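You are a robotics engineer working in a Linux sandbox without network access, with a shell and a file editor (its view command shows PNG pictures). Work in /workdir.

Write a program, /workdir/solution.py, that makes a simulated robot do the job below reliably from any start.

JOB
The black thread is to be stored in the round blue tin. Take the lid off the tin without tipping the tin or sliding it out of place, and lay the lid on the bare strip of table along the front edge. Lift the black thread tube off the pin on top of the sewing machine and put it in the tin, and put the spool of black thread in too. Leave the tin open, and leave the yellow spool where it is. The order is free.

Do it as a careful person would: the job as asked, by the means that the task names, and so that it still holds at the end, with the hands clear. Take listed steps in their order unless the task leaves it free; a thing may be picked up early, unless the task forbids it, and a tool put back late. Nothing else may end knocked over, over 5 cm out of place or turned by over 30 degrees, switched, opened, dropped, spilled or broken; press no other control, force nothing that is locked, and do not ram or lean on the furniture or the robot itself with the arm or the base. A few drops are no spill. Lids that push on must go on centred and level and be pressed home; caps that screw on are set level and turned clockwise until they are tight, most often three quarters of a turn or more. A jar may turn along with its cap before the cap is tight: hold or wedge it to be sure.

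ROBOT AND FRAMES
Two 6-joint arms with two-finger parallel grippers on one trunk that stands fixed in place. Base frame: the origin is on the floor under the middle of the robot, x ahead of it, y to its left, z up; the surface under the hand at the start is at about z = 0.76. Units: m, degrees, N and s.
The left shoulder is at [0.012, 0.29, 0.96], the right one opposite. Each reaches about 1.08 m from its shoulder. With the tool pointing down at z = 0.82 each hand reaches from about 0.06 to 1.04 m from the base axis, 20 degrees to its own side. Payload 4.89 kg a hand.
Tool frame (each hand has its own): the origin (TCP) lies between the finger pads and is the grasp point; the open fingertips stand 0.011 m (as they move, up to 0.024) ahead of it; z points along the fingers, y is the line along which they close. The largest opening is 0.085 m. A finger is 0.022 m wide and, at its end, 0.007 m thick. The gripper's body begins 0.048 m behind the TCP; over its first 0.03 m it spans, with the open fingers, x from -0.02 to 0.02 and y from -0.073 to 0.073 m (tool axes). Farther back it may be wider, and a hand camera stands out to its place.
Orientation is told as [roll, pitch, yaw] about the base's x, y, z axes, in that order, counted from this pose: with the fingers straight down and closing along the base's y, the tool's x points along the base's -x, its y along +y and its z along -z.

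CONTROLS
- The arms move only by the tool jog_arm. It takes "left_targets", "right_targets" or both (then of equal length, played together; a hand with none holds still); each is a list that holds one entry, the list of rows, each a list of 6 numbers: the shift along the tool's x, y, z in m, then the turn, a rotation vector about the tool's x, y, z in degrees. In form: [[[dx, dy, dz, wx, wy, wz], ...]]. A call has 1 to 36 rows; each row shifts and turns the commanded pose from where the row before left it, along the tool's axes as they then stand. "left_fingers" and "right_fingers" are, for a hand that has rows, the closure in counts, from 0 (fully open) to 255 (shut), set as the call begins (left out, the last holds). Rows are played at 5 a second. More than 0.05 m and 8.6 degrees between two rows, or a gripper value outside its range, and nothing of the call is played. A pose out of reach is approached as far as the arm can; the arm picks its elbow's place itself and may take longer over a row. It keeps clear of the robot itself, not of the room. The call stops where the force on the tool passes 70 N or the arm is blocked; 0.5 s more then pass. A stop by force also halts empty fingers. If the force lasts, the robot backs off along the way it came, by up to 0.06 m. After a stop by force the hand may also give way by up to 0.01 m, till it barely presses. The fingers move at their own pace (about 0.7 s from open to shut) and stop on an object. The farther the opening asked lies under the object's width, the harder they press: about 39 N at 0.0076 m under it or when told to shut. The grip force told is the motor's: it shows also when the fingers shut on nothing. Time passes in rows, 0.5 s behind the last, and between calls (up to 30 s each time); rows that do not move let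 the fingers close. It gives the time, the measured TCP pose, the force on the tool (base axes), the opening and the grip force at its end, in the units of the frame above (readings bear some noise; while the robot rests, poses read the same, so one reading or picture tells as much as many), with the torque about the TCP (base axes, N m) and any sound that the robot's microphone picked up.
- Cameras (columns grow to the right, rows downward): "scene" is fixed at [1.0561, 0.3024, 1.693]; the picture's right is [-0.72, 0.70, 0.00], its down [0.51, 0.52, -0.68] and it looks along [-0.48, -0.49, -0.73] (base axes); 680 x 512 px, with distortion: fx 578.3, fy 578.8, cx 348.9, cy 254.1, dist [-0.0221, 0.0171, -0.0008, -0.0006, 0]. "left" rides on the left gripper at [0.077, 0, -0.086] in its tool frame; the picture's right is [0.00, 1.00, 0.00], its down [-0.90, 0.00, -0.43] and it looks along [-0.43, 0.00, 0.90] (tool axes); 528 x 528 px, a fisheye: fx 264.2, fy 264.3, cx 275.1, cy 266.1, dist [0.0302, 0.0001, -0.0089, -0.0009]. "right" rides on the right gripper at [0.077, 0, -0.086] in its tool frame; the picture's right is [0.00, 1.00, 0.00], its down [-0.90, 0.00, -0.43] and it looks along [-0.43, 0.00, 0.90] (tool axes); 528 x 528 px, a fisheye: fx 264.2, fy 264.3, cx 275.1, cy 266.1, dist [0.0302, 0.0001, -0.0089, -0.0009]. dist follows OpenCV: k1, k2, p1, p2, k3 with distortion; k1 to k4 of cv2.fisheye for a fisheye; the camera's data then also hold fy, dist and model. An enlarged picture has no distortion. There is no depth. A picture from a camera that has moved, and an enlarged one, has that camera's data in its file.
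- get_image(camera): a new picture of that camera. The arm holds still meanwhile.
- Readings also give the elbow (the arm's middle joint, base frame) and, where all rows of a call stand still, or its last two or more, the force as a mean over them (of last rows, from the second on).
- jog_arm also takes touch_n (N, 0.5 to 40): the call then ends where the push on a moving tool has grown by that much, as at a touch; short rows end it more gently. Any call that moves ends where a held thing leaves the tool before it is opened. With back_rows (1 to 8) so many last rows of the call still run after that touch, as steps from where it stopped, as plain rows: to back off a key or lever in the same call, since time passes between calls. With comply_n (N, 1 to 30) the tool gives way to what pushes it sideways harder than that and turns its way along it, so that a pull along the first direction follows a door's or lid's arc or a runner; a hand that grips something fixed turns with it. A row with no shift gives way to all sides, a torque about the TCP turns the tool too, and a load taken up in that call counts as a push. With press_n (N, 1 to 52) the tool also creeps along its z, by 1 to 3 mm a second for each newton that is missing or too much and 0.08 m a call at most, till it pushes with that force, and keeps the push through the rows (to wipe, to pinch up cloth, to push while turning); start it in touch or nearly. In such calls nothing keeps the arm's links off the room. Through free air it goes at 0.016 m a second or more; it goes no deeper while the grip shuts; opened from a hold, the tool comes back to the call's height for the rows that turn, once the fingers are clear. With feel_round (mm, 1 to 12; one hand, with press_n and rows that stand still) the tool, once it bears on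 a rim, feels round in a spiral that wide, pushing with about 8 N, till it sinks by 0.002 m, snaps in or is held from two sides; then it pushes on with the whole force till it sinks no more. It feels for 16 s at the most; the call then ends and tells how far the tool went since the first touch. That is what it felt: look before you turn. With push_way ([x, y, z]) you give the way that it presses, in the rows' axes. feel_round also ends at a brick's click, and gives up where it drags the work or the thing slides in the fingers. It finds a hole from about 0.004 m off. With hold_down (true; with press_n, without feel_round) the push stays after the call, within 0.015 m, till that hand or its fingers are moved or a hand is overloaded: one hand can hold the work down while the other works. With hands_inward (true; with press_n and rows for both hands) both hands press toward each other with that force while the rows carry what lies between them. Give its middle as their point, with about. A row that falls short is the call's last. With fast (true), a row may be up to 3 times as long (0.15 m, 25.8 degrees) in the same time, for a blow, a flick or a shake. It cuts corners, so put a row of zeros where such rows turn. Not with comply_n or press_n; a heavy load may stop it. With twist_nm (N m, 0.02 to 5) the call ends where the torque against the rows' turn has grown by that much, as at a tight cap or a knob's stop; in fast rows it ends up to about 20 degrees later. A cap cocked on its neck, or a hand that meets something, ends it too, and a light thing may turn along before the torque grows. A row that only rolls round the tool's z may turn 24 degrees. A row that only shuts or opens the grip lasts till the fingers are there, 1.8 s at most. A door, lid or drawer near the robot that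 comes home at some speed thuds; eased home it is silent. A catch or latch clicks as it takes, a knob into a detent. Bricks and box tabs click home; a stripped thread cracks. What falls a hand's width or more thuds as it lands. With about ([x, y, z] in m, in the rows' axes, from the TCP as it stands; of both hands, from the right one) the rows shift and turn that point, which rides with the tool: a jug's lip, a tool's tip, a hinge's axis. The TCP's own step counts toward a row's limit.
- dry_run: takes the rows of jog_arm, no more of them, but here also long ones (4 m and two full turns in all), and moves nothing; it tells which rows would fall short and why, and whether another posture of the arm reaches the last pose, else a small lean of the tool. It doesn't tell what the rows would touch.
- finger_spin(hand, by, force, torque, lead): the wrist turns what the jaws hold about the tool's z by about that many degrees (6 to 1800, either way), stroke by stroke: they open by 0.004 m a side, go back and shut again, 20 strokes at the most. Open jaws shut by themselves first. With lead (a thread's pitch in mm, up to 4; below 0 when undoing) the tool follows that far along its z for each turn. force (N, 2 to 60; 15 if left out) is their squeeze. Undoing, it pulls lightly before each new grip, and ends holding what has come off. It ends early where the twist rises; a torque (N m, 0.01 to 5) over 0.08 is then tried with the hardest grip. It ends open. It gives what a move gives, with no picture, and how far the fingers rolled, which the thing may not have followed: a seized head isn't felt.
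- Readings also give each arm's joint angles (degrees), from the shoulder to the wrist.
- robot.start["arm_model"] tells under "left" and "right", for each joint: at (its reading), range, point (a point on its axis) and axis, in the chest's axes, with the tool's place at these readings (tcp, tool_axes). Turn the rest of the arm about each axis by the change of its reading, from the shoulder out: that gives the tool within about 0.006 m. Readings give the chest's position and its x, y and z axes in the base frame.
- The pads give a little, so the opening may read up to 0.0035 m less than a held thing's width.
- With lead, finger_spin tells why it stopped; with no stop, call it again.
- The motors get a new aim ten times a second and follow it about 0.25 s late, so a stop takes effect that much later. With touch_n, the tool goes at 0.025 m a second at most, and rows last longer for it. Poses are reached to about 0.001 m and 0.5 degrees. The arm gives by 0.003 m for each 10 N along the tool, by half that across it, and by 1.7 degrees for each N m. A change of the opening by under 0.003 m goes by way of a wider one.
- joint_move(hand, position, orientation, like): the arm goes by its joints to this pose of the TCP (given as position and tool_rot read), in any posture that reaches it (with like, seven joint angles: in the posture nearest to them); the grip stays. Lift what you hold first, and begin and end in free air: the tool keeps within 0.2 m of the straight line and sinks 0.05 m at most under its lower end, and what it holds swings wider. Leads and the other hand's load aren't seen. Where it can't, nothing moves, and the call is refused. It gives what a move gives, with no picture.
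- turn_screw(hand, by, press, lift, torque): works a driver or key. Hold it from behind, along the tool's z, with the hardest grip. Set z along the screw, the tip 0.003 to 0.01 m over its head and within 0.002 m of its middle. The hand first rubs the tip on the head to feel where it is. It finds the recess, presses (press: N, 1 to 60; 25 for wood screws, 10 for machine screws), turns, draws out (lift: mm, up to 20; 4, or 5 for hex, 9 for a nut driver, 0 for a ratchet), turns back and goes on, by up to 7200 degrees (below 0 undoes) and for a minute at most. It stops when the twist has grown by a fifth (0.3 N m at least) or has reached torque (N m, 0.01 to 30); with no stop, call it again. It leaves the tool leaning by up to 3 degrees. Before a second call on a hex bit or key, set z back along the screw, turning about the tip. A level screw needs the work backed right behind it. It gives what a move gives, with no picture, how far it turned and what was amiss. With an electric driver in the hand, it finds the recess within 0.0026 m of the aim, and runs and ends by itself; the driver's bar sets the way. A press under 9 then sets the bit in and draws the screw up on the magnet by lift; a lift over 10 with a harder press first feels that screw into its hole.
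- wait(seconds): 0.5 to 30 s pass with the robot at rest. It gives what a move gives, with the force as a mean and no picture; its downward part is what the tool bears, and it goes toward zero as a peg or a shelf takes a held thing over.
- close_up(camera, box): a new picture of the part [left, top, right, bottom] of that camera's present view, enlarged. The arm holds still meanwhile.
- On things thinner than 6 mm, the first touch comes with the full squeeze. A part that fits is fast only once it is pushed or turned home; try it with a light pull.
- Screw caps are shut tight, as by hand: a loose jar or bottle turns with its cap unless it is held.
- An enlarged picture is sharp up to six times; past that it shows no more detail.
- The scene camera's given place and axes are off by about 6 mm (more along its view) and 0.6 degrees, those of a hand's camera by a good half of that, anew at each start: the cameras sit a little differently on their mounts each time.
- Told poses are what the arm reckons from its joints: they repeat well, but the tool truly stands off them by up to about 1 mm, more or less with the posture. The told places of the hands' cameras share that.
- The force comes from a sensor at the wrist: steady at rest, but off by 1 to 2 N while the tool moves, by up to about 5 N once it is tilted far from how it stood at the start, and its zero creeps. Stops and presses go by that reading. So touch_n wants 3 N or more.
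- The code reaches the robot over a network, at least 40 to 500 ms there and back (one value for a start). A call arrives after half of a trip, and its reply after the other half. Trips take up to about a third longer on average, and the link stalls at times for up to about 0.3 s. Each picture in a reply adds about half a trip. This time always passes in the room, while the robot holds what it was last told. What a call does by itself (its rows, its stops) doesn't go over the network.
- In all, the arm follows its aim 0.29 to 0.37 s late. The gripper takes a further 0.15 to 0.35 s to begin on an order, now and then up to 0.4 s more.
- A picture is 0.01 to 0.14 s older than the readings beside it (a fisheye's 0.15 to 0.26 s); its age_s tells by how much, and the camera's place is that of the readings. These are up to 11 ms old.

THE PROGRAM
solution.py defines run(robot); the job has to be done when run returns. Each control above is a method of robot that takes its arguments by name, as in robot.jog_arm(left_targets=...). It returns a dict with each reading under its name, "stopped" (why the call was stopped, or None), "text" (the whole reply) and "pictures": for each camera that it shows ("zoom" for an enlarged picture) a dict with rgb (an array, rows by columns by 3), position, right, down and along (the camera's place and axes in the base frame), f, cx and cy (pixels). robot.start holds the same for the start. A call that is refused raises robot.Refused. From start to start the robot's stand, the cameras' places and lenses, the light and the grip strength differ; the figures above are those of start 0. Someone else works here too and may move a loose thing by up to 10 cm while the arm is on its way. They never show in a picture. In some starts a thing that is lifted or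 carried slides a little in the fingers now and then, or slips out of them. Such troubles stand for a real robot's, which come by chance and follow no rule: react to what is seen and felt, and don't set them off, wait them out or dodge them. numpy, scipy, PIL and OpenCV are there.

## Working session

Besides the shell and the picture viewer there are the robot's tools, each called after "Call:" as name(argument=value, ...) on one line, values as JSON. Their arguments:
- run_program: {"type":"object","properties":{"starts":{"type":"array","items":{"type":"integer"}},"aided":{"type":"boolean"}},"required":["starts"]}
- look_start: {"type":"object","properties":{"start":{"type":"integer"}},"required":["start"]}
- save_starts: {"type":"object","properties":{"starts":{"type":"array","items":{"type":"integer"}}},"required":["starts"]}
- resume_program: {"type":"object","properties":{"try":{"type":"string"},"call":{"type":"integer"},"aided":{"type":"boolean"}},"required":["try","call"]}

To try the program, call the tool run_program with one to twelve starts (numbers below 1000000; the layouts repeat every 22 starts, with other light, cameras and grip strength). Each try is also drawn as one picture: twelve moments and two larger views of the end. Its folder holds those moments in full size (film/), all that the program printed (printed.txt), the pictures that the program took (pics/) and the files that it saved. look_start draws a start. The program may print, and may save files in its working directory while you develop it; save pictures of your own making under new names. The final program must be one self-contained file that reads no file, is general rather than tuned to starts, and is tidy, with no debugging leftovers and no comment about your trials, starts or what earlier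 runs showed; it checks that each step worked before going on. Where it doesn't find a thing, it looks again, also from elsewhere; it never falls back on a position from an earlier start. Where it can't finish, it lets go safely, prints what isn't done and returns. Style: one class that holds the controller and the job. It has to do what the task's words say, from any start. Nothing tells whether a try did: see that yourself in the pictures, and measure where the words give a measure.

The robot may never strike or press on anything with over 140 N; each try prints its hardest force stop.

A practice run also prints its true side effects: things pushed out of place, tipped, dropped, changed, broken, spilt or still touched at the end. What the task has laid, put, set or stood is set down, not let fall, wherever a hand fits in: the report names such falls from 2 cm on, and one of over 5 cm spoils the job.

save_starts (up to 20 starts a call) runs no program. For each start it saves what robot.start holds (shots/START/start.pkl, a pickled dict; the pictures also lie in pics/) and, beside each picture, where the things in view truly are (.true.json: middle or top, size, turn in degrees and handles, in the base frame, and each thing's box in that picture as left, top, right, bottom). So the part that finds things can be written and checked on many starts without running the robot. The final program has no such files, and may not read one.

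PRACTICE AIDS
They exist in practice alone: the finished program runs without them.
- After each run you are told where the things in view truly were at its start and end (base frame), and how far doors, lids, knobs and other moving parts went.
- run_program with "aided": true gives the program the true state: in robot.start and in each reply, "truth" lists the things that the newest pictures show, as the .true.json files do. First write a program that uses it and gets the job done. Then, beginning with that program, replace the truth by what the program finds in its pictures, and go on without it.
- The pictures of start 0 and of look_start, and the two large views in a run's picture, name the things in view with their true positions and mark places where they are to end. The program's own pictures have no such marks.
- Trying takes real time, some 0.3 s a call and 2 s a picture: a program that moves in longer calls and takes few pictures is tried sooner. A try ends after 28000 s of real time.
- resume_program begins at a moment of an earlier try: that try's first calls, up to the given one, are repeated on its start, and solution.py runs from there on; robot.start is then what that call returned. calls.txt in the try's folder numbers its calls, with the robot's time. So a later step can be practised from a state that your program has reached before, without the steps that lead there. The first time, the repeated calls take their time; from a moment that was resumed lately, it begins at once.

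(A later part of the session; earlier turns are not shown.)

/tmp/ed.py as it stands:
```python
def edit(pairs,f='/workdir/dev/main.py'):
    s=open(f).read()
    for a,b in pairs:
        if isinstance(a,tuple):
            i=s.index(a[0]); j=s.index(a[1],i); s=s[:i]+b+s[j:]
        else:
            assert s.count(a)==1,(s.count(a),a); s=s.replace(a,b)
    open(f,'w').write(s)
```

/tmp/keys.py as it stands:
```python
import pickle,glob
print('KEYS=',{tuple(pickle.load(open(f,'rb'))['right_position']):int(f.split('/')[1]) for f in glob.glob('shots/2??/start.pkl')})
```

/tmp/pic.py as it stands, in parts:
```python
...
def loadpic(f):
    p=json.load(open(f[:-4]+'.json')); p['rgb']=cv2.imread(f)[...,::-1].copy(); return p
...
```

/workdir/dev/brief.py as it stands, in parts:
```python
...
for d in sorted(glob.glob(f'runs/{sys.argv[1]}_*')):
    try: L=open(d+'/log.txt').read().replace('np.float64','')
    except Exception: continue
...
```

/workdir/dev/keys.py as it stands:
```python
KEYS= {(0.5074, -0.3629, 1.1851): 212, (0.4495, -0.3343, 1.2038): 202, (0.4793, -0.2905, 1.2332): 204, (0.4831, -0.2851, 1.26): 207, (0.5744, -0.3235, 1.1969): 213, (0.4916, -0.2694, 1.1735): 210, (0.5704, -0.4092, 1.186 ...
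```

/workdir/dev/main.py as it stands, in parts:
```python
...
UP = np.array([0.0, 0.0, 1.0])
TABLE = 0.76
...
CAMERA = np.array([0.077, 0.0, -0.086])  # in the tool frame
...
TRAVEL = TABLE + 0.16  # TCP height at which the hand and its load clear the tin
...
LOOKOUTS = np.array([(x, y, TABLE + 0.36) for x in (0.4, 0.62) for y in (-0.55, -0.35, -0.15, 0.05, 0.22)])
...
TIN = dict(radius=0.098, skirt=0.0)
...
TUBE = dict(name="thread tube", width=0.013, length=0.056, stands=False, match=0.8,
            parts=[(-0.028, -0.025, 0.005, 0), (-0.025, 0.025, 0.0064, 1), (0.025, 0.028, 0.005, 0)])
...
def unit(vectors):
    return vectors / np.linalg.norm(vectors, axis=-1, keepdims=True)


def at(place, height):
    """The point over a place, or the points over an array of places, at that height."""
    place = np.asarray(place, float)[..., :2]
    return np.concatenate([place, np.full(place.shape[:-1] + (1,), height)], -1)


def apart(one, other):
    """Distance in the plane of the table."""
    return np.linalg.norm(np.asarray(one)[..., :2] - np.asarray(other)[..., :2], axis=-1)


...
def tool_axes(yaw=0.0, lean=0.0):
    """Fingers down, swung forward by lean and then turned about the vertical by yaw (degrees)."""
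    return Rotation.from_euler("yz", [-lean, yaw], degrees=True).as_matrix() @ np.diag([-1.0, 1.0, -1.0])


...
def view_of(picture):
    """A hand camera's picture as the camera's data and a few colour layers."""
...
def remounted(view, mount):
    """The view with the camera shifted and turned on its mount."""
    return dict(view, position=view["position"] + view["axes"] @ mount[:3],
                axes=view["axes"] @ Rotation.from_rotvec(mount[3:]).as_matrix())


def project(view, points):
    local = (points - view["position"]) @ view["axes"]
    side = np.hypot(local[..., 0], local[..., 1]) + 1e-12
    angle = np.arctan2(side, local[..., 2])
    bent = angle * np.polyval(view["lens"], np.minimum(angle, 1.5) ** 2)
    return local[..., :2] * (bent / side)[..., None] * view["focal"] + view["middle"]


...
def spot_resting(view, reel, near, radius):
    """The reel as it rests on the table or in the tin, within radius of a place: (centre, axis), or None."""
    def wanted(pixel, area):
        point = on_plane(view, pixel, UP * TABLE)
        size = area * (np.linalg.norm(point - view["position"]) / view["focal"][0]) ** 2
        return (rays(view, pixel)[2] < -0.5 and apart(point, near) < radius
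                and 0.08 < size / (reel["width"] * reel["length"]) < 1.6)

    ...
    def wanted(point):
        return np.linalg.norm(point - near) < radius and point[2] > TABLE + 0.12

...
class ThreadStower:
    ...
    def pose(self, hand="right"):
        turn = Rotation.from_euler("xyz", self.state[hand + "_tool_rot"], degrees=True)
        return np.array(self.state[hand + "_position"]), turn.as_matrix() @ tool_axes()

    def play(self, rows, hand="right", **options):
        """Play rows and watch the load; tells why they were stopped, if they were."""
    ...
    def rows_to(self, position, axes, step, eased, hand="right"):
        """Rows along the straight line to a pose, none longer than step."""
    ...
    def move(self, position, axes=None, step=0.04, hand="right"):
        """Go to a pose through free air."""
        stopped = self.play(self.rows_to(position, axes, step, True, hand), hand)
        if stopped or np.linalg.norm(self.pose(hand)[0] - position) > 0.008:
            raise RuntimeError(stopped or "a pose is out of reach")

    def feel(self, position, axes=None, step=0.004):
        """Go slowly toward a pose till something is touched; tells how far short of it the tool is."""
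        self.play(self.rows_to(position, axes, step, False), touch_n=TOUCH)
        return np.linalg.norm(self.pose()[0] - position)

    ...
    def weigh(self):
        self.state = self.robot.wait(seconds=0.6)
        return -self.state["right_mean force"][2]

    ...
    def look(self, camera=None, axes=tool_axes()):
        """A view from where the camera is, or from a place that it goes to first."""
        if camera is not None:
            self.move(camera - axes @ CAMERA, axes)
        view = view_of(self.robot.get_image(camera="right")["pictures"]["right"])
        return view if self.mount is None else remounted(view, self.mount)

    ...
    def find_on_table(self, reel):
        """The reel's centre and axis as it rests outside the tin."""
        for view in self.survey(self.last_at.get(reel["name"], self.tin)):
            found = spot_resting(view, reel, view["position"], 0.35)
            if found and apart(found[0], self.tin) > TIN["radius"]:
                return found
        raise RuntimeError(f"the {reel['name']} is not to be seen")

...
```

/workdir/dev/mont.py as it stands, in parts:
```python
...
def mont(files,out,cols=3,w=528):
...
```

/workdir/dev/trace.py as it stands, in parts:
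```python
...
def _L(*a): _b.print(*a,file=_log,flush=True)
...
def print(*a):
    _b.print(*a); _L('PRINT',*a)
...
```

View /workdir/shots/204/pics/000_scene.png

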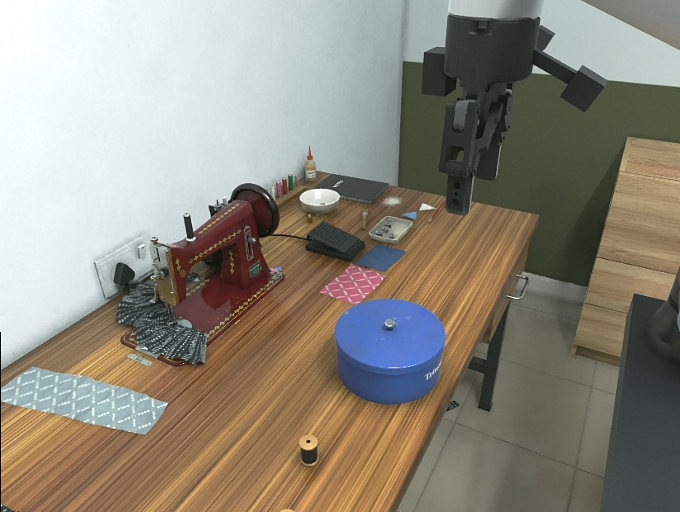

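```bash
cd /workdir && sed 's/np.float64//g' runs/011_start204/log.txt | sed -n 225,290p | cut -c1-200 | grep -v "pic \[" ; cat /tmp/pic.py; cat dev/mont.py
```

```text
  #116 t=201.3 jog_ [0.6504, 0.1101, 1.0343] [0.2, -0.2, 0.0] F=[-0.7, -0.6, -0.3] o=0.0521   
  #117 t=203.3 jog_ [0.7625, 0.1278, 0.9599] [0.0, -0.1, -2.4] F=[-1.2, -0.3, 0.6] o=0.0521   
PRINT Trouble: a pose is out of reach.
== let_go []
  #118 t=204.6 jog_ [0.7625, 0.1278, 0.96] [0.0, -0.1, -2.4] F=[-0.7, -0.5, -0.3] o=0.0521   
  #119 t=205.7 jog_ [0.7609, 0.1273, 0.9709] [0.3, -0.5, -2.4] F=[-0.5, -1.0, 0.5] o=0.0521   
== let_go -> None
== is_stored ['black spool']
== find_tin []
  #120 t=209.0 jog_ [0.6329, -0.1427, 1.0346] [0.0, 0.2, 0.0] F=[-0.4, 0.3, 0.5] o=0.0521   
      spot_tin [] -> [0.56, -0.144, 0.845]  0.0s
      fit_rim [] -> [[0.5561, -0.1419, 0.845], [0.0, 0.0, 1.0]]  0.0s
== find_tin -> None
  #122 t=211.2 jog_ [0.5586, -0.142, 0.9198] [0.0, 0.2, 0.0] F=[-0.3, -1.0, -0.1] o=0.0521   
      spot_resting ['black spool'] -> None best ((0.43), [0.554, -0.178, 0.774], 0) other [] 0.1s
  #124 t=213.4 jog_ [0.6335, -0.2168, 0.9204] [0.1, -0.2, 0.0] F=[-0.7, -0.3, -0.3] o=0.0521   
      spot_resting ['black spool'] -> None best ((0.48), [0.556, -0.18, 0.774], 0) other [((0.11), [0.557, -0.144, 0.782], 1)] 0.2s
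  #126 t=215.7 jog_ [0.7071, -0.1414, 0.9199] [-0.1, 0.0, 0.0] F=[0.1, -0.8, -0.4] o=0.0521   
      spot_resting ['black spool'] -> None best ((0.55), [0.559, -0.178, 0.774], 0) other [] 0.1s
  #128 t=217.9 jog_ [0.6331, -0.0673, 0.9197] [-0.1, -0.1, 0.0] F=[0.0, -1.4, 0.8] o=0.0521   
      spot_resting ['black spool'] -> None  0.0s
== is_stored -> False
== find_tin []
  #130 t=220.1 jog_ [0.6329, -0.1425, 1.034] [-0.1, -0.1, 0.0] F=[-0.7, -1.0, 0.5] o=0.0521   
      spot_tin [] -> [0.56, -0.144, 0.845]  0.0s
      fit_rim [] -> [[0.5561, -0.1418, 0.845], [0.0, 0.0, 1.0]]  0.0s
== find_tin -> None
== take_from_table ['black spool']
== find_on_table ['black spool']
  #132 t=223.2 jog_ [0.6521, 0.1095, 1.0341] [0.3, 0.1, 0.0] F=[-0.7, -1.0, -0.4] o=0.0521   
      spot_resting ['black spool'] -> None  0.0s
  #134 t=224.9 jog_ [0.698, 0.05, 1.0346] [-0.1, -0.1, -0.1] F=[-0.5, 0.0, -0.2] o=0.0521   
      spot_resting ['black spool'] -> None  0.0s
  #136 t=227.7 jog_ [0.6961, 0.1652, 1.0339] [0.2, 0.0, 0.0] F=[0.2, 0.8, -0.6] o=0.0521   
PRINT Trouble: a pose is out of reach.
== let_go []
  #137 t=229.8 jog_ [0.6955, 0.1659, 1.0339] [0.3, 0.0, 0.0] F=[-0.3, 0.4, -0.1] o=0.0521   
  #138 t=230.9 jog_ [0.6939, 0.1644, 1.0438] [0.4, -0.4, 0.0] F=[-1.1, -0.5, 0.2] o=0.0521   
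== let_go -> None
== is_stored ['black spool']
== find_tin []
  #139 t=234.4 jog_ [0.6333, -0.1418, 1.0344] [0.0, -0.2, 0.0] F=[0.0, 0.0, 0.2] o=0.0521   
      spot_tin [] -> [0.56, -0.144, 0.845]  0.0s
      fit_rim [] -> [[0.5563, -0.1421, 0.845], [0.0, 0.0, 1.0]]  0.0s
== find_tin -> None
  #141 t=236.7 jog_ [0.5586, -0.1423, 0.9201] [-0.2, 0.1, 0.0] F=[-0.3, 0.4, 0.7] o=0.0521   
      spot_resting ['black spool'] -> None  0.0s
  #143 t=238.8 jog_ [0.6329, -0.2177, 0.9194] [0.4, 0.1, 0.0] F=[-0.8, 0.1, 0.7] o=0.0521   
      spot_resting ['black spool'] -> None best ((0.47), [0.556, -0.181, 0.774], 0) other [((0.12), [0.557, -0.144, 0.782], 1)] 0.2s
  #145 t=241.1 jog_ [0.7081, -0.1407, 0.9199] [-0.1, 0.0, 0.0] F=[-0.4, -0.6, -0.4] o=0.0521   
      spot_resting ['black spool'] -> None best ((0.55), [0.559, -0.178, 0.774], 0) other [] 0.1s
  #147 t=243.3 jog_ [0.633, -0.0677, 0.9203] [-0.1, -0.1, 0.0] F=[0.2, -0.5, -0.8] o=0.0521   
      spot_resting ['black spool'] -> None  0.0s
import sys,json,cv2,numpy as np; sys.path.insert(0,'/workdir/dev')
from main import *
def loadpic(f):
    p=json.load(open(f[:-4]+'.json')); p['rgb']=cv2.imread(f)[...,::-1].copy(); return p
def crop(p,v,P,half=.05,size=300,img=None):
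    P=np.array(P); u=project(v,P); h=int(half/np.linalg.norm(P-v['position'])*264)
    im=np.ascontiguousarray(p['rgb'][...,::-1]) if img is None else cv2.cvtColor(np.uint8(np.clip(img,0,255)),cv2.COLOR_GRAY2BGR)
    return cv2.resize(cv2.getRectSubPix(im,(2*h+1,2*h+1),tuple(map(float,u))),(size,size),interpolation=cv2.INTER_CUBIC)
import sys,cv2,numpy as np,os,glob
def mont(files,out,cols=3,w=528):
    ims=[]
    for f in files:
        im=cv2.imread(f) if isinstance(f,str) else f
        s=w/max(im.shape[:2]); im=cv2.resize(im,None,fx=s,fy=s,interpolation=cv2.INTER_AREA if s<1 else cv2.INTER_CUBIC)
        c=np.zeros((w,w,3),np.uint8); c[:im.shape[0],:im.shape[1]]=im[:w,:w]
        if isinstance(f,str): cv2.putText(c,f.split('/')[-3][-10:]+' '+os.path.basename(f)[:-4] if f.count('/')>=2 else f,(3,16),0,.5,(0,255,255),1)
        ims.append(c)
    while len(ims)%cols: ims.append(np.zeros_like(ims[0]))
    cv2.imwrite(out,np.vstack([np.hstack(ims[i:i+cols]) for i in range(0,len(ims),cols)]))
if __name__=='__main__':
    mont(sys.argv[4:],sys.argv[1],int(sys.argv[2]),int(sys.argv[3]))
```

```bash
cd /workdir && sed 's/np.float64//g' runs/011_start204/log.txt | sed -n 208,226p | cut -c1-200 | grep -v "pic \["; R=runs/011_start204/pics; python dev/mont.py /tmp/m.png 2 528 $R/117_right.png $R/132_right.png $R/134_right.png $R/112_right.png; cat runs/011_start204/calls.txt | sed -n 112,120p | cut -c1-150
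```

```text
  #110 t=194.2 jog_ [0.6331, -0.067, 0.9198] [-0.1, 0.1, 0.1] F=[-0.7, -0.4, 0.5] o=0.0   
      spot_resting ['black spool'] -> None  0.0s
== is_stored -> False
== find_tin []
  #112 t=196.4 jog_ [0.6333, -0.1423, 1.0339] [0.0, 0.0, -0.4] F=[-0.4, -0.1, 0.4] o=0.0   
      spot_tin [] -> [0.556, -0.14, 0.845]  0.0s
      fit_rim [] -> [[0.5562, -0.142, 0.845], [0.0, 0.0, 1.0]]  0.0s
== find_tin -> None
== take_from_table ['black spool']
== find_on_table ['black spool']
  #114 t=199.5 jog_ [0.6505, 0.1101, 1.0345] [0.1, -0.2, 0.1] F=[-0.5, -0.7, -0.2] o=0.0   
      spot_resting ['black spool'] -> [[0.8266, 0.1391, 0.774], [0.9975, -0.0708, 0.0]] best ((0.79), [0.827, 0.139, 0.774], 0) other [] 0.1s
== find_on_table -> [[0.8266, 0.1391, 0.774], [0.9975, -0.0708, 0.0]]
      choose_grip ['black spool'] -> [[0.8266, 0.1391, 0.7855], '<(3, 3)>', 0.028]  0.0s
  #116 t=201.3 jog_ [0.6504, 0.1101, 1.0343] [0.2, -0.2, 0.0] F=[-0.7, -0.6, -0.3] o=0.0521   
  #117 t=203.3 jog_ [0.7625, 0.1278, 0.9599] [0.0, -0.1, -2.4] F=[-1.2, -0.3, 0.6] o=0.0521   
112 194.2 s jog_arm
113 194.2 s get_image
114 196.4 s jog_arm
115 196.5 s get_image
116 199.5 s jog_arm
117 199.6 s get_image
118 201.3 s jog_arm
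119 203.3 s jog_arm
120 204.6 s jog_arm
```

View /tmp/m.png

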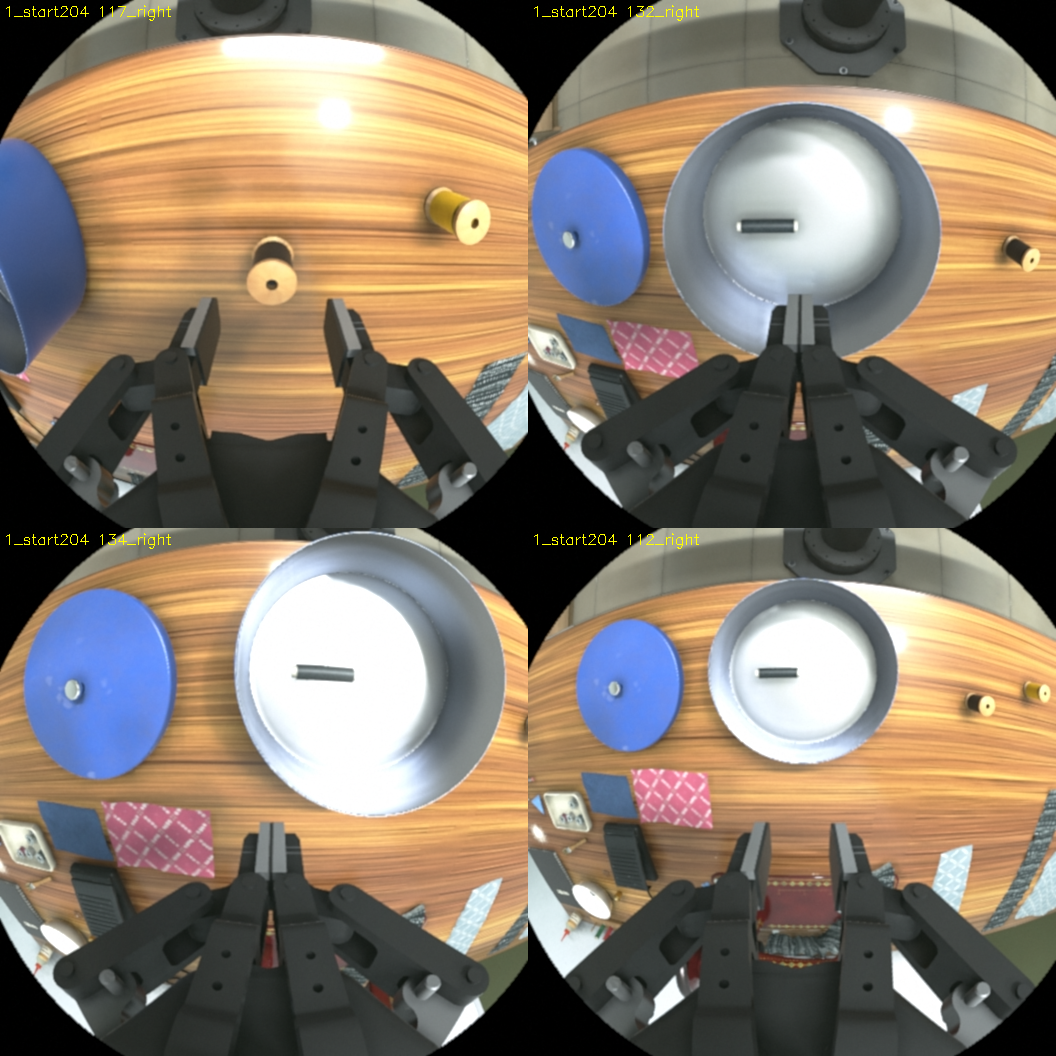

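```bash
cd /workdir && cat > /tmp/a.py <<'E'
import sys,glob; sys.path.insert(0,'/tmp')
from pic import *
from mont import mont
out=[]
for f in sorted(glob.glob('runs/011_start204/pics/*_right.png')):
    p=loadpic(f)
    if abs(p['position'][1]-0.11)<0.01 and p['position'][2]>1.1:
        v=view_of(p); u=project(v,np.array([0.827,0.139,0.774])); print(f,p['position'],u, v['middle'])
        im=p['rgb'][...,::-1].copy(); cv2.circle(im,tuple(np.int32(u)),14,(0,0,255),1); out.append(im)
mont(out[:2],'/tmp/m.png',2,700)
E
python /tmp/a.py
```

```text
runs/011_start204/pics/143_right.png [0.5738, 0.1094, 1.1199] [293.03491617 314.561999  ] [275.1 266.1]
runs/011_start204/pics/163_right.png [0.5758, 0.1088, 1.1201] [293.20647636 314.90587355] [275.1 266.1]
runs/011_start204/pics/208_right.png [0.5757, 0.1091, 1.1193] [294.2209673  314.88949732] [275.1 266.1]
runs/011_start204/pics/228_right.png [0.5752, 0.1111, 1.1195] [293.69611429 316.02925142] [275.1 266.1]
runs/011_start204/pics/248_right.png [0.5763, 0.1101, 1.1189] [293.9050306  315.39805468] [275.1 266.1]
```

View /tmp/m.png

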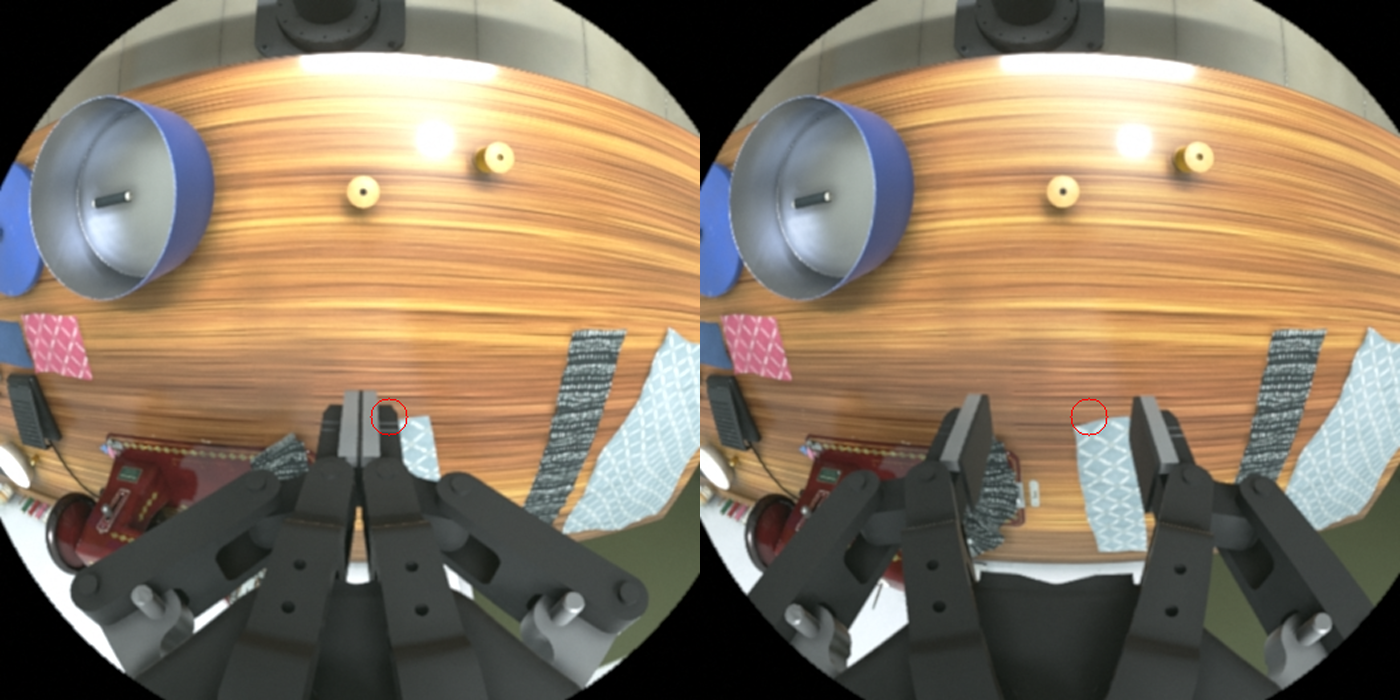

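```bash
cd /workdir && cp dev/main.py dev/main_v1.py && cat > /tmp/e1.py <<'E'
import sys; sys.path.insert(0,'/tmp')
from ed import edit
edit([
("HAND_ROW = 0.19 ","HAND_ROW = 0.1 "),
("LEFT_ASIDE = np.array([0.35, 0.55, 1.15])\nLOOKOUTS = np.array([(x, y, TABLE + 0.36) for x in (0.4, 0.62) for y in (-0.55, -0.35, -0.15, 0.05, 0.22)])\n",
 "LEFT_ASIDE = np.array([0.35, 0.55, 1.15])\nSHOULDER = np.array([0.012, -0.29])\nREACH = 0.78  # from the shoulder, with the hand raised to look\n"
 "LOOKOUTS = np.array([(x, y, TABLE + 0.36) for x in (0.38, 0.62) for y in (-0.55, -0.35, -0.15, 0.05, 0.25)])\n"),
("stands=False, match=0.8,","stands=False, match=0.73,"),
("(0.016, 0.0215, 0.014, 0)])\n","(0.016, 0.0215, 0.014, 0)])\nMATCH_ON_PIN = 0.86\n"),
('return centre if score > TUBE["match"] and wanted(centre) else None','return centre if score > MATCH_ON_PIN and wanted(centre) else None'),
(("    def look(self","    def calibrate"),'''    def look(self, camera=None, axes=tool_axes()):
        """A view from where the camera is, or from as near to a place as the arm takes it."""
        if camera is not None:
            position = camera - axes @ CAMERA
            beyond = max(apart(position, SHOULDER) + 0.25 * (1 - abs(axes[2, 2])) * 0 - REACH, 0)
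            self.move(position - unit(at(position[:2] - SHOULDER, 0)) * beyond, axes)
        view = view_of(self.robot.get_image(camera="right")["pictures"]["right"])
        return view if self.mount is None else remounted(view, self.mount)

    def survey(self, near):
        """Views of the table: from over a place, then from one lookout after another."""
        yield self.look(np.clip(at(near, 0), LOOKOUTS.min(0), LOOKOUTS.max(0)))
        for lookout in LOOKOUTS[np.argsort(apart(LOOKOUTS, near))]:
            yield self.look(lookout, tool_axes(lean=15))

'''),
])
E
python /tmp/e1.py; grep -n "spot_on_pin\|find_on_pin" runs/009_start10[0-3]/log.txt runs/011_start20[4-7]/log.txt 2>/dev/null | head -5; sed 's/np.float64//g' runs/011_start204/log.txt | sed -n 76,125p | cut -c1-170 | grep -v "pic \["
```

```text
runs/009_start100/log.txt:78:== find_on_pin []
runs/009_start100/log.txt:81:      spot_on_pin [] -> [0.9848, -0.1176, 0.964] best (np.float64(0.93), [1.002, -0.116, 0.96], 1) other [(np.float64(0.82), [1.105, 0.007, 0.892], 1)] 0.2s
runs/009_start100/log.txt:84:      spot_on_pin [] -> [0.9851, -0.1177, 0.9639] best (np.float64(0.96), [0.989, -0.118, 0.963], 1) other [] 0.1s
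runs/009_start100/log.txt:85:== find_on_pin -> [0.9851, -0.1177, 0.9639]
runs/009_start101/log.txt:78:== find_on_pin []
  #40 t=64.2 jog_ [0.633, -0.401, 1.0341] [0.0, 0.1, 0.5] F=[-0.4, 0.1, 0.7] o=0.0496   
  #41 t=67.5 jog_ [0.5559, -0.1405, 0.9494] [-0.2, 0.1, 0.0] F=[-0.9, -0.7, 0.6] o=0.0496   
  #42 t=68.6 jog_ [0.5549, -0.141, 0.9259] [-0.2, 0.1, 0.0] F=[-0.5, -0.4, 0.6] o=0.0496   
      fit_rim ['lid'] -> [[0.5553, -0.1415, 0.8463], [0.0, 0.0, 1.0]]  0.0s
  #44 t=69.9 jog_ [0.5555, -0.1417, 0.9153] [0.5, -0.1, 0.0] F=[-0.6, 0.4, 0.9] o=0.0496   
  #45 t=72.6 jog_ [0.5558, -0.1418, 0.8752] [-0.2, 0.2, 0.0] F=[0.0, 0.2, 1.2] o=0.0496 touch  
== weigh []
  #46 t=73.8 wait [0.5558, -0.1418, 0.8753] [-0.2, 0.2, 0.0] F=[0.0, -0.1, 1.1] o=0.0496   
== weigh -> -1.22
  #47 t=75.9 jog_ [0.5558, -0.1415, 0.8755] [-0.1, 0.2, 0.0] F=[-0.4, -0.1, 0.9] o=0.0212  : pop 
  #48 t=78.2 jog_ [0.5554, -0.1415, 0.8869] [-0.2, 0.2, 0.0] F=[-0.2, -0.3, -1.2] o=0.0212   
== weigh []
  #49 t=79.3 wait [0.5555, -0.1415, 0.8868] [-0.2, 0.2, 0.0] F=[-0.5, -1.0, -1.5] o=0.0212   
== weigh -> 1.26
  #50 t=80.8 jog_ [0.5556, -0.1416, 0.9207] [-0.2, 0.2, 0.0] F=[-0.4, -0.4, -0.8] o=0.0212   
  #51 t=84.5 jog_ [0.553, -0.4051, 0.9191] [0.0, -0.2, 0.0] F=[-0.7, 0.1, -0.6] o=0.0212   
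  #52 t=86.4 jog_ [0.554, -0.4065, 0.8436] [0.1, 0.0, 0.0] F=[-0.9, 0.1, -0.6] o=0.0212   
  #53 t=89.6 jog_ [0.5543, -0.4061, 0.8031] [0.1, 0.0, 0.0] F=[-0.6, -0.2, 0.8] o=0.0212 touch  STOP stopped in row 13 (right hand): the force on the tool changed by as m
  #54 t=90.8 jog_ [0.5541, -0.4061, 0.8031] [0.1, 0.0, 0.0] F=[0.0, 0.1, -0.2] o=0.0212 touch  STOP stopped in row 3 (right hand): the force on the tool changed by as muc
  #55 t=92.2 jog_ [0.5541, -0.4061, 0.8031] [0.1, 0.0, 0.0] F=[-0.5, 0.1, 0.4] o=0.0397   
  #56 t=94.5 jog_ [0.5541, -0.406, 0.9196] [0.1, 0.0, 0.0] F=[-1.1, 0.1, -0.2] o=0.0397   
== lay_lid -> None
== lid_is_laid []
== find_lid []
  #57 t=96.6 jog_ [0.6312, -0.4057, 1.0336] [0.1, 0.0, 0.0] F=[-0.3, -0.1, 1.1] o=0.0397   
      spot_lid [] -> [0.556, -0.408, 0.7745]  0.0s
  #59 t=98.5 jog_ [0.6034, -0.3284, 1.004] [-0.3, -0.2, 0.0] F=[-0.6, 0.0, 0.8] o=0.0397   
  #61 t=101.0 jog_ [0.6028, -0.4878, 1.0044] [0.0, 0.2, 0.0] F=[-1.1, 0.5, -0.3] o=0.0397   
      fit_rim ['lid'] -> [[0.5527, -0.4055, 0.7749], [-0.0229, -0.0007, 0.9997]]  0.1s
      fit_rim ['lid'] -> [[0.5534, -0.4055, 0.775], [0.0, 0.0, 1.0]]  0.0s
== find_lid -> [[0.5534, -0.4055, 0.775], [0.0, 0.0, 1.0]]
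== lid_is_laid -> True
== is_stored ['thread tube']
== is_stored -> False
== find_tin []
  #63 t=104.9 jog_ [0.6334, -0.1405, 1.0338] [0.0, 0.2, 0.0] F=[-1.0, -0.6, 0.0] o=0.0397   
      spot_tin [] -> [0.56, -0.144, 0.845]  0.0s
      fit_rim [] -> [[0.5561, -0.1418, 0.845], [0.0, 0.0, 1.0]]  0.0s
== find_tin -> None
== find_on_pin []
  #65 t=108.6 jog_ [0.7467, -0.1422, 1.0833] [0.0, -64.9, -0.2] F=[0.0, -1.2, 0.6] o=0.0397   
      spot_on_pin [] -> [1.009, -0.1168, 0.9595] best ((0.92), [1.013, -0.117, 0.958], 1) other [((0.66), [0.665, -0.108, 1.038], 1)] 0.2s
  #67 t=111.2 jog_ [0.9111, -0.1175, 1.0679] [0.1, -75.2, -0.2] F=[0.7, -1.1, 1.5] o=0.0397   
```

```bash
cd /workdir && grep -h ": pop\|thud\|click" runs/009*/log.txt runs/011*/log.txt | cut -c1-140 | head -30; sed 's/np.float64//g' runs/011_start204/log.txt | sed -n 40,70p | cut -c1-170 | grep -v "pic \["
```

```text
  #25 t=43.3 jog_ [0.5552, -0.1399, 0.8744] [0.1, 0.0, -0.2] F=[0.6, -0.2, 0.8] o=0.0213  : pop 
  #26 t=48.0 jog_ [0.4551, -0.1386, 0.8856] [-0.1, -0.3, 0.3] F=[0.1, -0.3, -1.2] o=0.0211  : pop 
  #25 t=42.4 jog_ [0.5042, -0.139, 0.874] [0.2, -0.2, 0.1] F=[-0.4, -0.3, 0.2] o=0.0211  : pop 
  #26 t=46.9 jog_ [0.5551, -0.1411, 0.8857] [0.0, 0.0, 0.1] F=[-0.6, 0.1, -2.0] o=0.0212  : pop 
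  #26 t=52.8 jog_ [0.4555, -0.1395, 0.8869] [0.2, -0.1, 0.2] F=[-0.3, -0.3, -1.7] o=0.0212  : pop 
  #25 t=47.7 jog_ [0.5049, -0.1409, 0.8728] [-0.2, -0.1, 0.0] F=[0.2, 0.2, 0.0] o=0.0211  : pop 
  #25 t=44.3 jog_ [0.4553, -0.1382, 0.8742] [-0.3, 0.1, 0.3] F=[0.3, 0.4, 0.3] o=0.0212  : pop 
  #26 t=44.4 jog_ [0.5051, -0.1407, 0.8863] [0.2, 0.0, 0.0] F=[-0.3, 0.3, -1.3] o=0.0213  : pop 
  #25 t=52.4 jog_ [0.5034, -0.1398, 0.8744] [-0.1, 0.0, 0.1] F=[0.6, 0.2, 0.2] o=0.0211  : pop 
  #26 t=51.5 jog_ [0.5541, -0.1393, 0.8858] [0.1, 0.1, -0.1] F=[-0.1, -0.1, -1.6] o=0.0213  : pop 
  #25 t=44.8 jog_ [0.4547, -0.1403, 0.8734] [-0.2, -0.1, -0.3] F=[0.2, 0.1, 0.3] o=0.0211  : pop 
  #25 t=49.0 jog_ [0.5052, -0.1391, 0.8735] [0.2, 0.0, 0.0] F=[0.1, -0.1, 0.1] o=0.0212  : pop 
  #25 t=43.4 jog_ [0.5558, -0.1405, 0.8744] [0.0, 0.1, 0.0] F=[0.1, 0.7, 0.2] o=0.0212  : pop 
  #47 t=75.9 jog_ [0.5558, -0.1415, 0.8755] [-0.1, 0.2, 0.0] F=[-0.4, -0.1, 0.9] o=0.0212  : pop 
  #25 t=50.3 jog_ [0.4553, -0.1407, 0.8747] [0.4, 0.3, -0.1] F=[0.1, -0.2, 0.4] o=0.0211  : pop 
  #25 t=45.4 jog_ [0.5048, -0.1407, 0.873] [-0.2, -0.3, -0.3] F=[-0.1, -0.2, 0.3] o=0.0213  : pop 
  #26 t=55.5 jog_ [0.5525, -0.1406, 0.8871] [-0.1, 0.1, -0.1] F=[0.0, 0.2, -0.7] o=0.0211  : pop 
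      fit_rim ['lid'] -> [[0.5552, -0.1409, 0.8451], [0.0, 0.0, 1.0]]  0.0s
  #22 t=37.9 jog_ [0.554, -0.1405, 0.9141] [0.0, 0.1, 0.0] F=[-0.7, 0.0, 0.3] o=0.05   
  #23 t=40.8 jog_ [0.5558, -0.1405, 0.8747] [0.0, 0.1, 0.0] F=[-0.3, -0.1, 1.1] o=0.05 touch  
== weigh []
  #24 t=42.0 wait [0.5558, -0.1405, 0.8748] [0.0, 0.1, 0.0] F=[-0.8, 0.1, 1.0] o=0.05   
== weigh -> -1.28
  #25 t=43.4 jog_ [0.5558, -0.1405, 0.8744] [0.0, 0.1, 0.0] F=[0.1, 0.7, 0.2] o=0.0212  : pop 
  #26 t=45.7 jog_ [0.5557, -0.1408, 0.8861] [0.0, 0.1, 0.0] F=[-0.1, -0.3, -1.7] o=0.0212   
== weigh []
  #27 t=46.9 wait [0.5558, -0.1408, 0.8861] [0.0, 0.1, 0.0] F=[0.2, -0.3, -2.0] o=0.0212   
== weigh -> 1.84
PRINT Trouble: the tin comes up with the lid.
== let_go []
  #28 t=48.2 jog_ [0.5558, -0.1408, 0.8861] [0.0, 0.1, 0.0] F=[-0.5, 0.1, -2.0] o=0.0212   
  #29 t=49.8 jog_ [0.556, -0.1405, 0.8752] [0.0, 0.1, 0.0] F=[-0.2, 0.2, -0.9] o=0.0212 touch  STOP stopped in row 5 (right hand): the force on the tool changed by as muc
  #30 t=51.5 jog_ [0.5561, -0.1407, 0.8759] [0.0, 0.2, 0.0] F=[-0.2, -0.8, -0.1] o=0.0397  : snap 
  #31 t=53.6 jog_ [0.5557, -0.1406, 0.9455] [0.0, 0.1, 0.0] F=[-0.3, 0.2, -0.1] o=0.0399   
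== let_go -> None
== lid_is_laid []
== lid_is_laid -> False
== lay_lid []
== find_lid []
  #32 t=55.5 jog_ [0.6327, -0.1404, 1.0344] [0.0, 0.2, 0.0] F=[-1.6, 0.2, 0.3] o=0.0399   
      spot_lid [] -> [0.556, -0.14, 0.845]  0.0s
  #34 t=57.5 jog_ [0.6035, -0.0601, 1.0031] [0.0, -0.3, -0.1] F=[-0.4, -0.3, 0.8] o=0.0397   
  #36 t=59.9 jog_ [0.6032, -0.2202, 1.0046] [0.0, -0.3, -0.1] F=[-0.2, 0.2, 0.2] o=0.0397   
      fit_rim ['lid'] -> [[0.5543, -0.1409, 0.8463], [-0.0238, -0.0034, 0.9997]]  0.1s
      fit_rim ['lid'] -> [[0.5552, -0.1408, 0.8463], [0.0, 0.0, 1.0]]  0.0s
```

```bash
cd /workdir && cat > /tmp/e2.py <<'E'
import sys; sys.path.insert(0,'/tmp')
from ed import edit
edit([
("SHOULDER = np.array([0.012, -0.29])\nREACH = 0.78  # from the shoulder, with the hand raised to look\n",""),
(("    def move(self","    def feel"),'''    def move(self, position, axes=None, step=0.04, within=0.008, hand="right"):
        """Go to a pose through free air."""
        stopped = self.play(self.rows_to(position, axes, step, True, hand), hand)
        if stopped or np.linalg.norm(self.pose(hand)[0] - position) > within:
            raise RuntimeError(stopped or "a pose is out of reach")

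'''),
(("            position = camera - axes @ CAMERA\n","        view = view_of("),"            self.move(camera - axes @ CAMERA, axes, within=np.inf)\n"),
('''        short = self.feel(knob, axes)
        if short > 0.008:
            raise RuntimeError("something is in the way over the lid")
        empty = self.weigh()
''','''        empty = self.weigh()
        if self.feel(knob, axes) > 0.008:
            raise RuntimeError("something is in the way over the lid")
'''),
(("    def find_on_table","    # The lid."),'''    def find_on_table(self, reel):
        """The reel's centre and axis as it rests outside the tin, borne out by a second look from nearer."""
        for view in self.survey(self.last_at.get(reel["name"], self.tin)):
            far = spot_resting(view, reel, view["position"], 0.35)
            if far and apart(far[0], self.tin) > TIN["radius"]:
                near = spot_resting(self.look(far[0] + (view["position"] - far[0]) * 0.75, self.pose()[1]),
                                    reel, far[0], 0.12)
                if near and apart(near[0], self.tin) > TIN["radius"]:
                    return near
        raise RuntimeError(f"the {reel['name']} is not to be seen")

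'''),
])
E
python /tmp/e2.py; python - <<'E'
import sys; sys.path.insert(0,'/workdir/dev')
from main import *
for lean in (0,15):
    print(tool_axes(lean=lean)@CAMERA)
E
cat shots/0/pics/000_scene.true.json; echo; for s in 0 1 2; do cat shots/$s/pics/000_right.true.json; echo; done
```

```text
[-0.077  0.     0.086]
[-0.09663473  0.          0.06314055]
{"time_s": 0.0, "things": [{"name": "trimmings tin", "centre": [0.555, -0.14, 0.802], "size": [0.196, 0.196, 0.085], "yaw": -90.0, "tilt": 0, "foot_top_z": [0.76, 0.845], "box": [324, 319, 427, 371]}, {"name": "thread tube", "centre": [0.989, -0.118, 0.965], "size": [0.014, 0.014, 0.056], "yaw": -90.0, "tilt": 0, "foot_top_z": [0.937, 0.993], "box": [156, 422, 175, 448]}, {"name": "thread spool", "centre": [0.575, 0.11, 0.781], "size": [0.028, 0.028, 0.043], "yaw": -90.0, "tilt": 0, "foot_top_z": [0.76, 0.803], "box": [462, 399, 483, 425]}, {"name": "lid", "centre": [0.555, -0.14, 0.848], "size": [0.202, 0.202, 0.034], "yaw": -90.0, "tilt": 0, "foot_top_z": [0.831, 0.865], "handles": [[0.555, -0.14, 0.86]], "box": [322, 261, 430, 351]}, {"name": "thread spool", "centre": [0.535, 0.23, 0.781], "size": [0.028, 0.028, 0.043], "yaw": -90.0, "tilt": 0, "foot_top_z": [0.76, 0.803], "box": [533, 430, 557, 457]}]}
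{"time_s": 0.0, "things": [{"name": "trimmings tin", "centre": [0.555, -0.14, 0.802], "size": [0.196, 0.196, 0.085], "yaw": -90.0, "tilt": 0, "foot_top_z": [0.76, 0.845], "box": [300, 174, 366, 234]}, {"name": "thread tube", "centre": [0.989, -0.118, 0.965], "size": [0.014, 0.014, 0.056], "yaw": -90.0, "tilt": 0, "foot_top_z": [0.937, 0.993], "box": [340, 415, 353, 437]}, {"name": "thread spool", "centre": [0.575, 0.11, 0.781], "size": [0.028, 0.028, 0.043], "yaw": -90.0, "tilt": 0, "foot_top_z": [0.76, 0.803], "box": [437, 228, 457, 247]}, {"name": "lid", "centre": [0.555, -0.14, 0.848], "size": [0.202, 0.202, 0.034], "yaw": -90.0, "tilt": 0, "foot_top_z": [0.831, 0.865], "handles": [[0.555, -0.14, 0.86]], "box": [302, 176, 407, 283]}, {"name": "thread spool", "centre": [0.535, 0.23, 0.781], "size": [0.028, 0.028, 0.043], "yaw": -90.0, "tilt": 0, "foot_top_z": [0.76, 0.803], "box": [476, 216, 495, 233]}]}
{"time_s": 0.0, "things": [{"name": "trimmings tin", "centre": [0.455, -0.14, 0.802], "size": [0.196, 0.196, 0.085], "yaw": -90.0, "tilt": 0, "foot_top_z": [0.76, 0.845], "box": [351, 112, 410, 214]}, {"name": "thread tube", "centre": [0.889, -0.118, 0.965], "size": [0.014, 0.014, 0.056], "yaw": -90.0, "tilt": 0, "foot_top_z": [0.937, 0.993]}, {"name": "thread spool", "centre": [0.475, 0.11, 0.781], "size": [0.028, 0.028, 0.043], "yaw": -90.0, "tilt": 0, "foot_top_z": [0.76, 0.803], "box": [487, 185, 509, 204]}, {"name": "lid", "centre": [0.455, -0.14, 0.848], "size": [0.202, 0.202, 0.034], "yaw": -90.0, "tilt": 0, "foot_top_z": [0.831, 0.865], "handles": [[0.455, -0.14, 0.86]], "box": [359, 103, 478, 235]}, {"name": "pink cloth scrap", "centre": [0.642, -0.358, 0.761], "corners": [[0.697, -0.293, 0.761], [0.597, -0.285, 0.761], [0.588, -0.426, 0.76], [0.689, -0.432, 0.765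]], "top_z": 0.765, "own_corners": [[0.588, -0.426, 0.76], [0.689, -0.432, 0.765], [0.697, -0.293, 0.761], [0.597, -0.285, 0.761]], "lies_open": 1.0, "box": [253, 232, 327, 281]}, {"name": "blue denim patch", "centre": [0.637, -0.495, 0.762], "corners": [[0.682, -0.438, 0.761], [0.599, -0.439, 0.762], [0.59, -0.553, 0.761], [0.674, -0.553, 0.763]], "top_z": 0.765, "own_corners": [[0.59, -0.553, 0.761], [0.674, -0.553, 0.763], [0.682, -0.438, 0.761], [0.599, -0.439, 0.762]], "lies_open": 1.0, "box": [192, 232, 251, 275]}]}
{"time_s": 0.0, "things": [{"name": "trimmings tin", "centre": [0.505, -0.14, 0.802], "size": [0.196, 0.196, 0.085], "yaw": -90.0, "tilt": 0, "foot_top_z": [0.76, 0.845], "box": [357, 91, 411, 196]}, {"name": "thread tube", "centre": [0.939, -0.118, 0.965], "size": [0.014, 0.014, 0.056], "yaw": -90.0, "tilt": 0, "foot_top_z": [0.937, 0.993]}, {"name": "thread spool", "centre": [0.525, 0.11, 0.781], "size": [0.028, 0.028, 0.043], "yaw": -90.0, "tilt": 0, "foot_top_z": [0.76, 0.803], "box": [493, 167, 516, 186]}, {"name": "pink cloth scrap", "centre": [0.692, -0.358, 0.761], "corners": [[0.747, -0.293, 0.761], [0.647, -0.285, 0.761], [0.638, -0.426, 0.76], [0.739, -0.432, 0.765]], "top_z": 0.765, "own_corners": [[0.638, -0.426, 0.76], [0.739, -0.432, 0.765], [0.747, -0.293, 0.761], [0.647, -0.285, 0.761]], "lies_open": 1.0, "box": [259, 207, 335, 261]}, {"name": "lid", "centre": [0.505, -0.14, 0.848], "size": [0.202, 0.202, 0.034], "yaw": -90.0, "tilt": 0, "foot_top_z": [0.831, 0.865], "handles": [[0.505, -0.14, 0.86]], "box": [365, 76, 488, 213]}, {"name": "blue denim patch", "centre": [0.687, -0.495, 0.762], "corners": [[0.732, -0.438, 0.761], [0.649, -0.439, 0.762], [0.64, -0.553, 0.761], [0.724, -0.553, 0.763]], "top_z": 0.765, "own_corners": [[0.64,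 -0.553, 0.761], [0.724, -0.553, 0.763], [0.732, -0.438, 0.761], [0.649, -0.439, 0.762]], "lies_open": 1.0, "box": [195, 208, 256, 254]}, {"name": "hand wheel", "centre": [0.938, -0.327, 0.91], "handles": [[0.938, -0.325, 0.97]], "moves": "turns", "axis": [0.0, -1.0, 0.0], "pivot": [0.938, -0.325, 0.91], "now": 0.0, "shut_open": [0.0, 360.0], "box": [298, 346, 327, 415]}, {"name": "stitch length lever", "centre": [0.895, -0.254, 0.878], "handles": [[0.895, -0.254, 0.878]], "moves": "slides", "axis": [0.0, 0.0, -1.0], "now": 0.008, "shut_open": [0.0, 0.045], "box": [343, 348, 351, 361]}, {"name": "motor pedal", "centre": [0.814, -0.48, 0.796], "moves": "turns", "axis": [0.0, 1.0, 0.0], "pivot": [0.759, -0.48, 0.781], "now": -0.0, "shut_open": [0.0, 12.0], "box": [214, 270, 256, 323]}, {"name": "thread spool", "centre": [0.485, 0.23, 0.781], "size": [0.028, 0.028, 0.043], "yaw": -90.0, "tilt": 0, "foot_top_z": [0.76, 0.803], "box": [524, 157, 546, 179]}]}
```

```bash
cd /workdir && cat > /tmp/e3.py <<'E'
import sys; sys.path.insert(0,'/tmp')
from ed import edit
edit([
(("    def find_on_table","    # The lid."),'''    def find_on_table(self, reel):
        """The reel's centre and axis as it rests outside the tin."""
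        for view in self.survey(self.last_at.get(reel["name"], self.tin)):
            found = spot_resting(view, reel, view["position"], 0.35)
            if not found or any(apart(found[0], place) < 0.02 for place in self.false_leads):
                continue
            if apart(found[0], self.tin) > TIN["radius"]:
                return found
        self.false_leads.clear()
        raise RuntimeError(f"the {reel['name']} is not to be seen")

'''),
("        self.handled = set()\n","        self.false_leads = []  # places where a reel seemed to be, but a close look showed none\n        self.handled = set()\n"),
('''            if not seen:
                raise RuntimeError(f"the {reel['name']} is no longer where it was")
''','''            if not seen:
                self.false_leads.append(position)
                raise RuntimeError(f"the {reel['name']} isn't where it was seen")
'''),
('''            self.move(at(position, TRAVEL), axes)
            self.feel(position + UP * 0.055, axes)
''','''            self.move(at(position - [0.12, 0, 0], TRAVEL), axes)  # short of anything that stands behind it
            if self.feel(at(position, TRAVEL), axes) > 0.008:
                raise RuntimeError(f"the hand can't get over the {reel['name']}")
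            self.feel(position + UP * 0.055, axes)
'''),
])
E
python /tmp/e3.py; cat > dev/inject.py <<'E'

import os as _os, re as _re
# start number -> (thing, index of jog call after the grip, share of its rows played before the drop)
PLAN={208:('black spool',0,.9),209:('thread tube',1,.4),210:('thread tube',2,.15),211:('black spool',1,.25),
      212:('black spool',1,1.0),213:('thread tube',2,1.0),214:('black spool',2,.4),215:('thread tube',1,.05)}
def inject(r,job):
    key=KEYS.get(tuple(r.start['right_position']))
    plan=PLAN.get(key); st=dict(n=0,done=plan is None)
    def hook(s,name,k):
        if st['done'] or name!='jog_arm' or not job.held or job.held['name']!=plan[0]: return
        if st['n']==plan[1]:
            rows=k['right_targets'][0]; cut=max(1,int(len(rows)*plan[2]))
            s.r.jog_arm(right_targets=[rows[:cut]])
            rep=s.r.jog_arm(right_targets=[[[0]*6]],right_fingers=int(255*(1-(job.held['width']+.012)/.0853)))
            _L('DROP at',rep['right_position'],rep['right_tool_rot'])
            k['right_targets']=[[[0]*6]*3]; k['right_fingers']=255; k.pop('touch_n',None); st['done']=True
        st['n']+=1
    r.hook=hook
KEYS={}
E
cat dev/main.py dev/trace.py dev/inject.py dev/keys.py > solution.py; python -c "import solution"; rm -f log.txt; awk 'length>120' dev/main.py
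```

```text
(no output)
```

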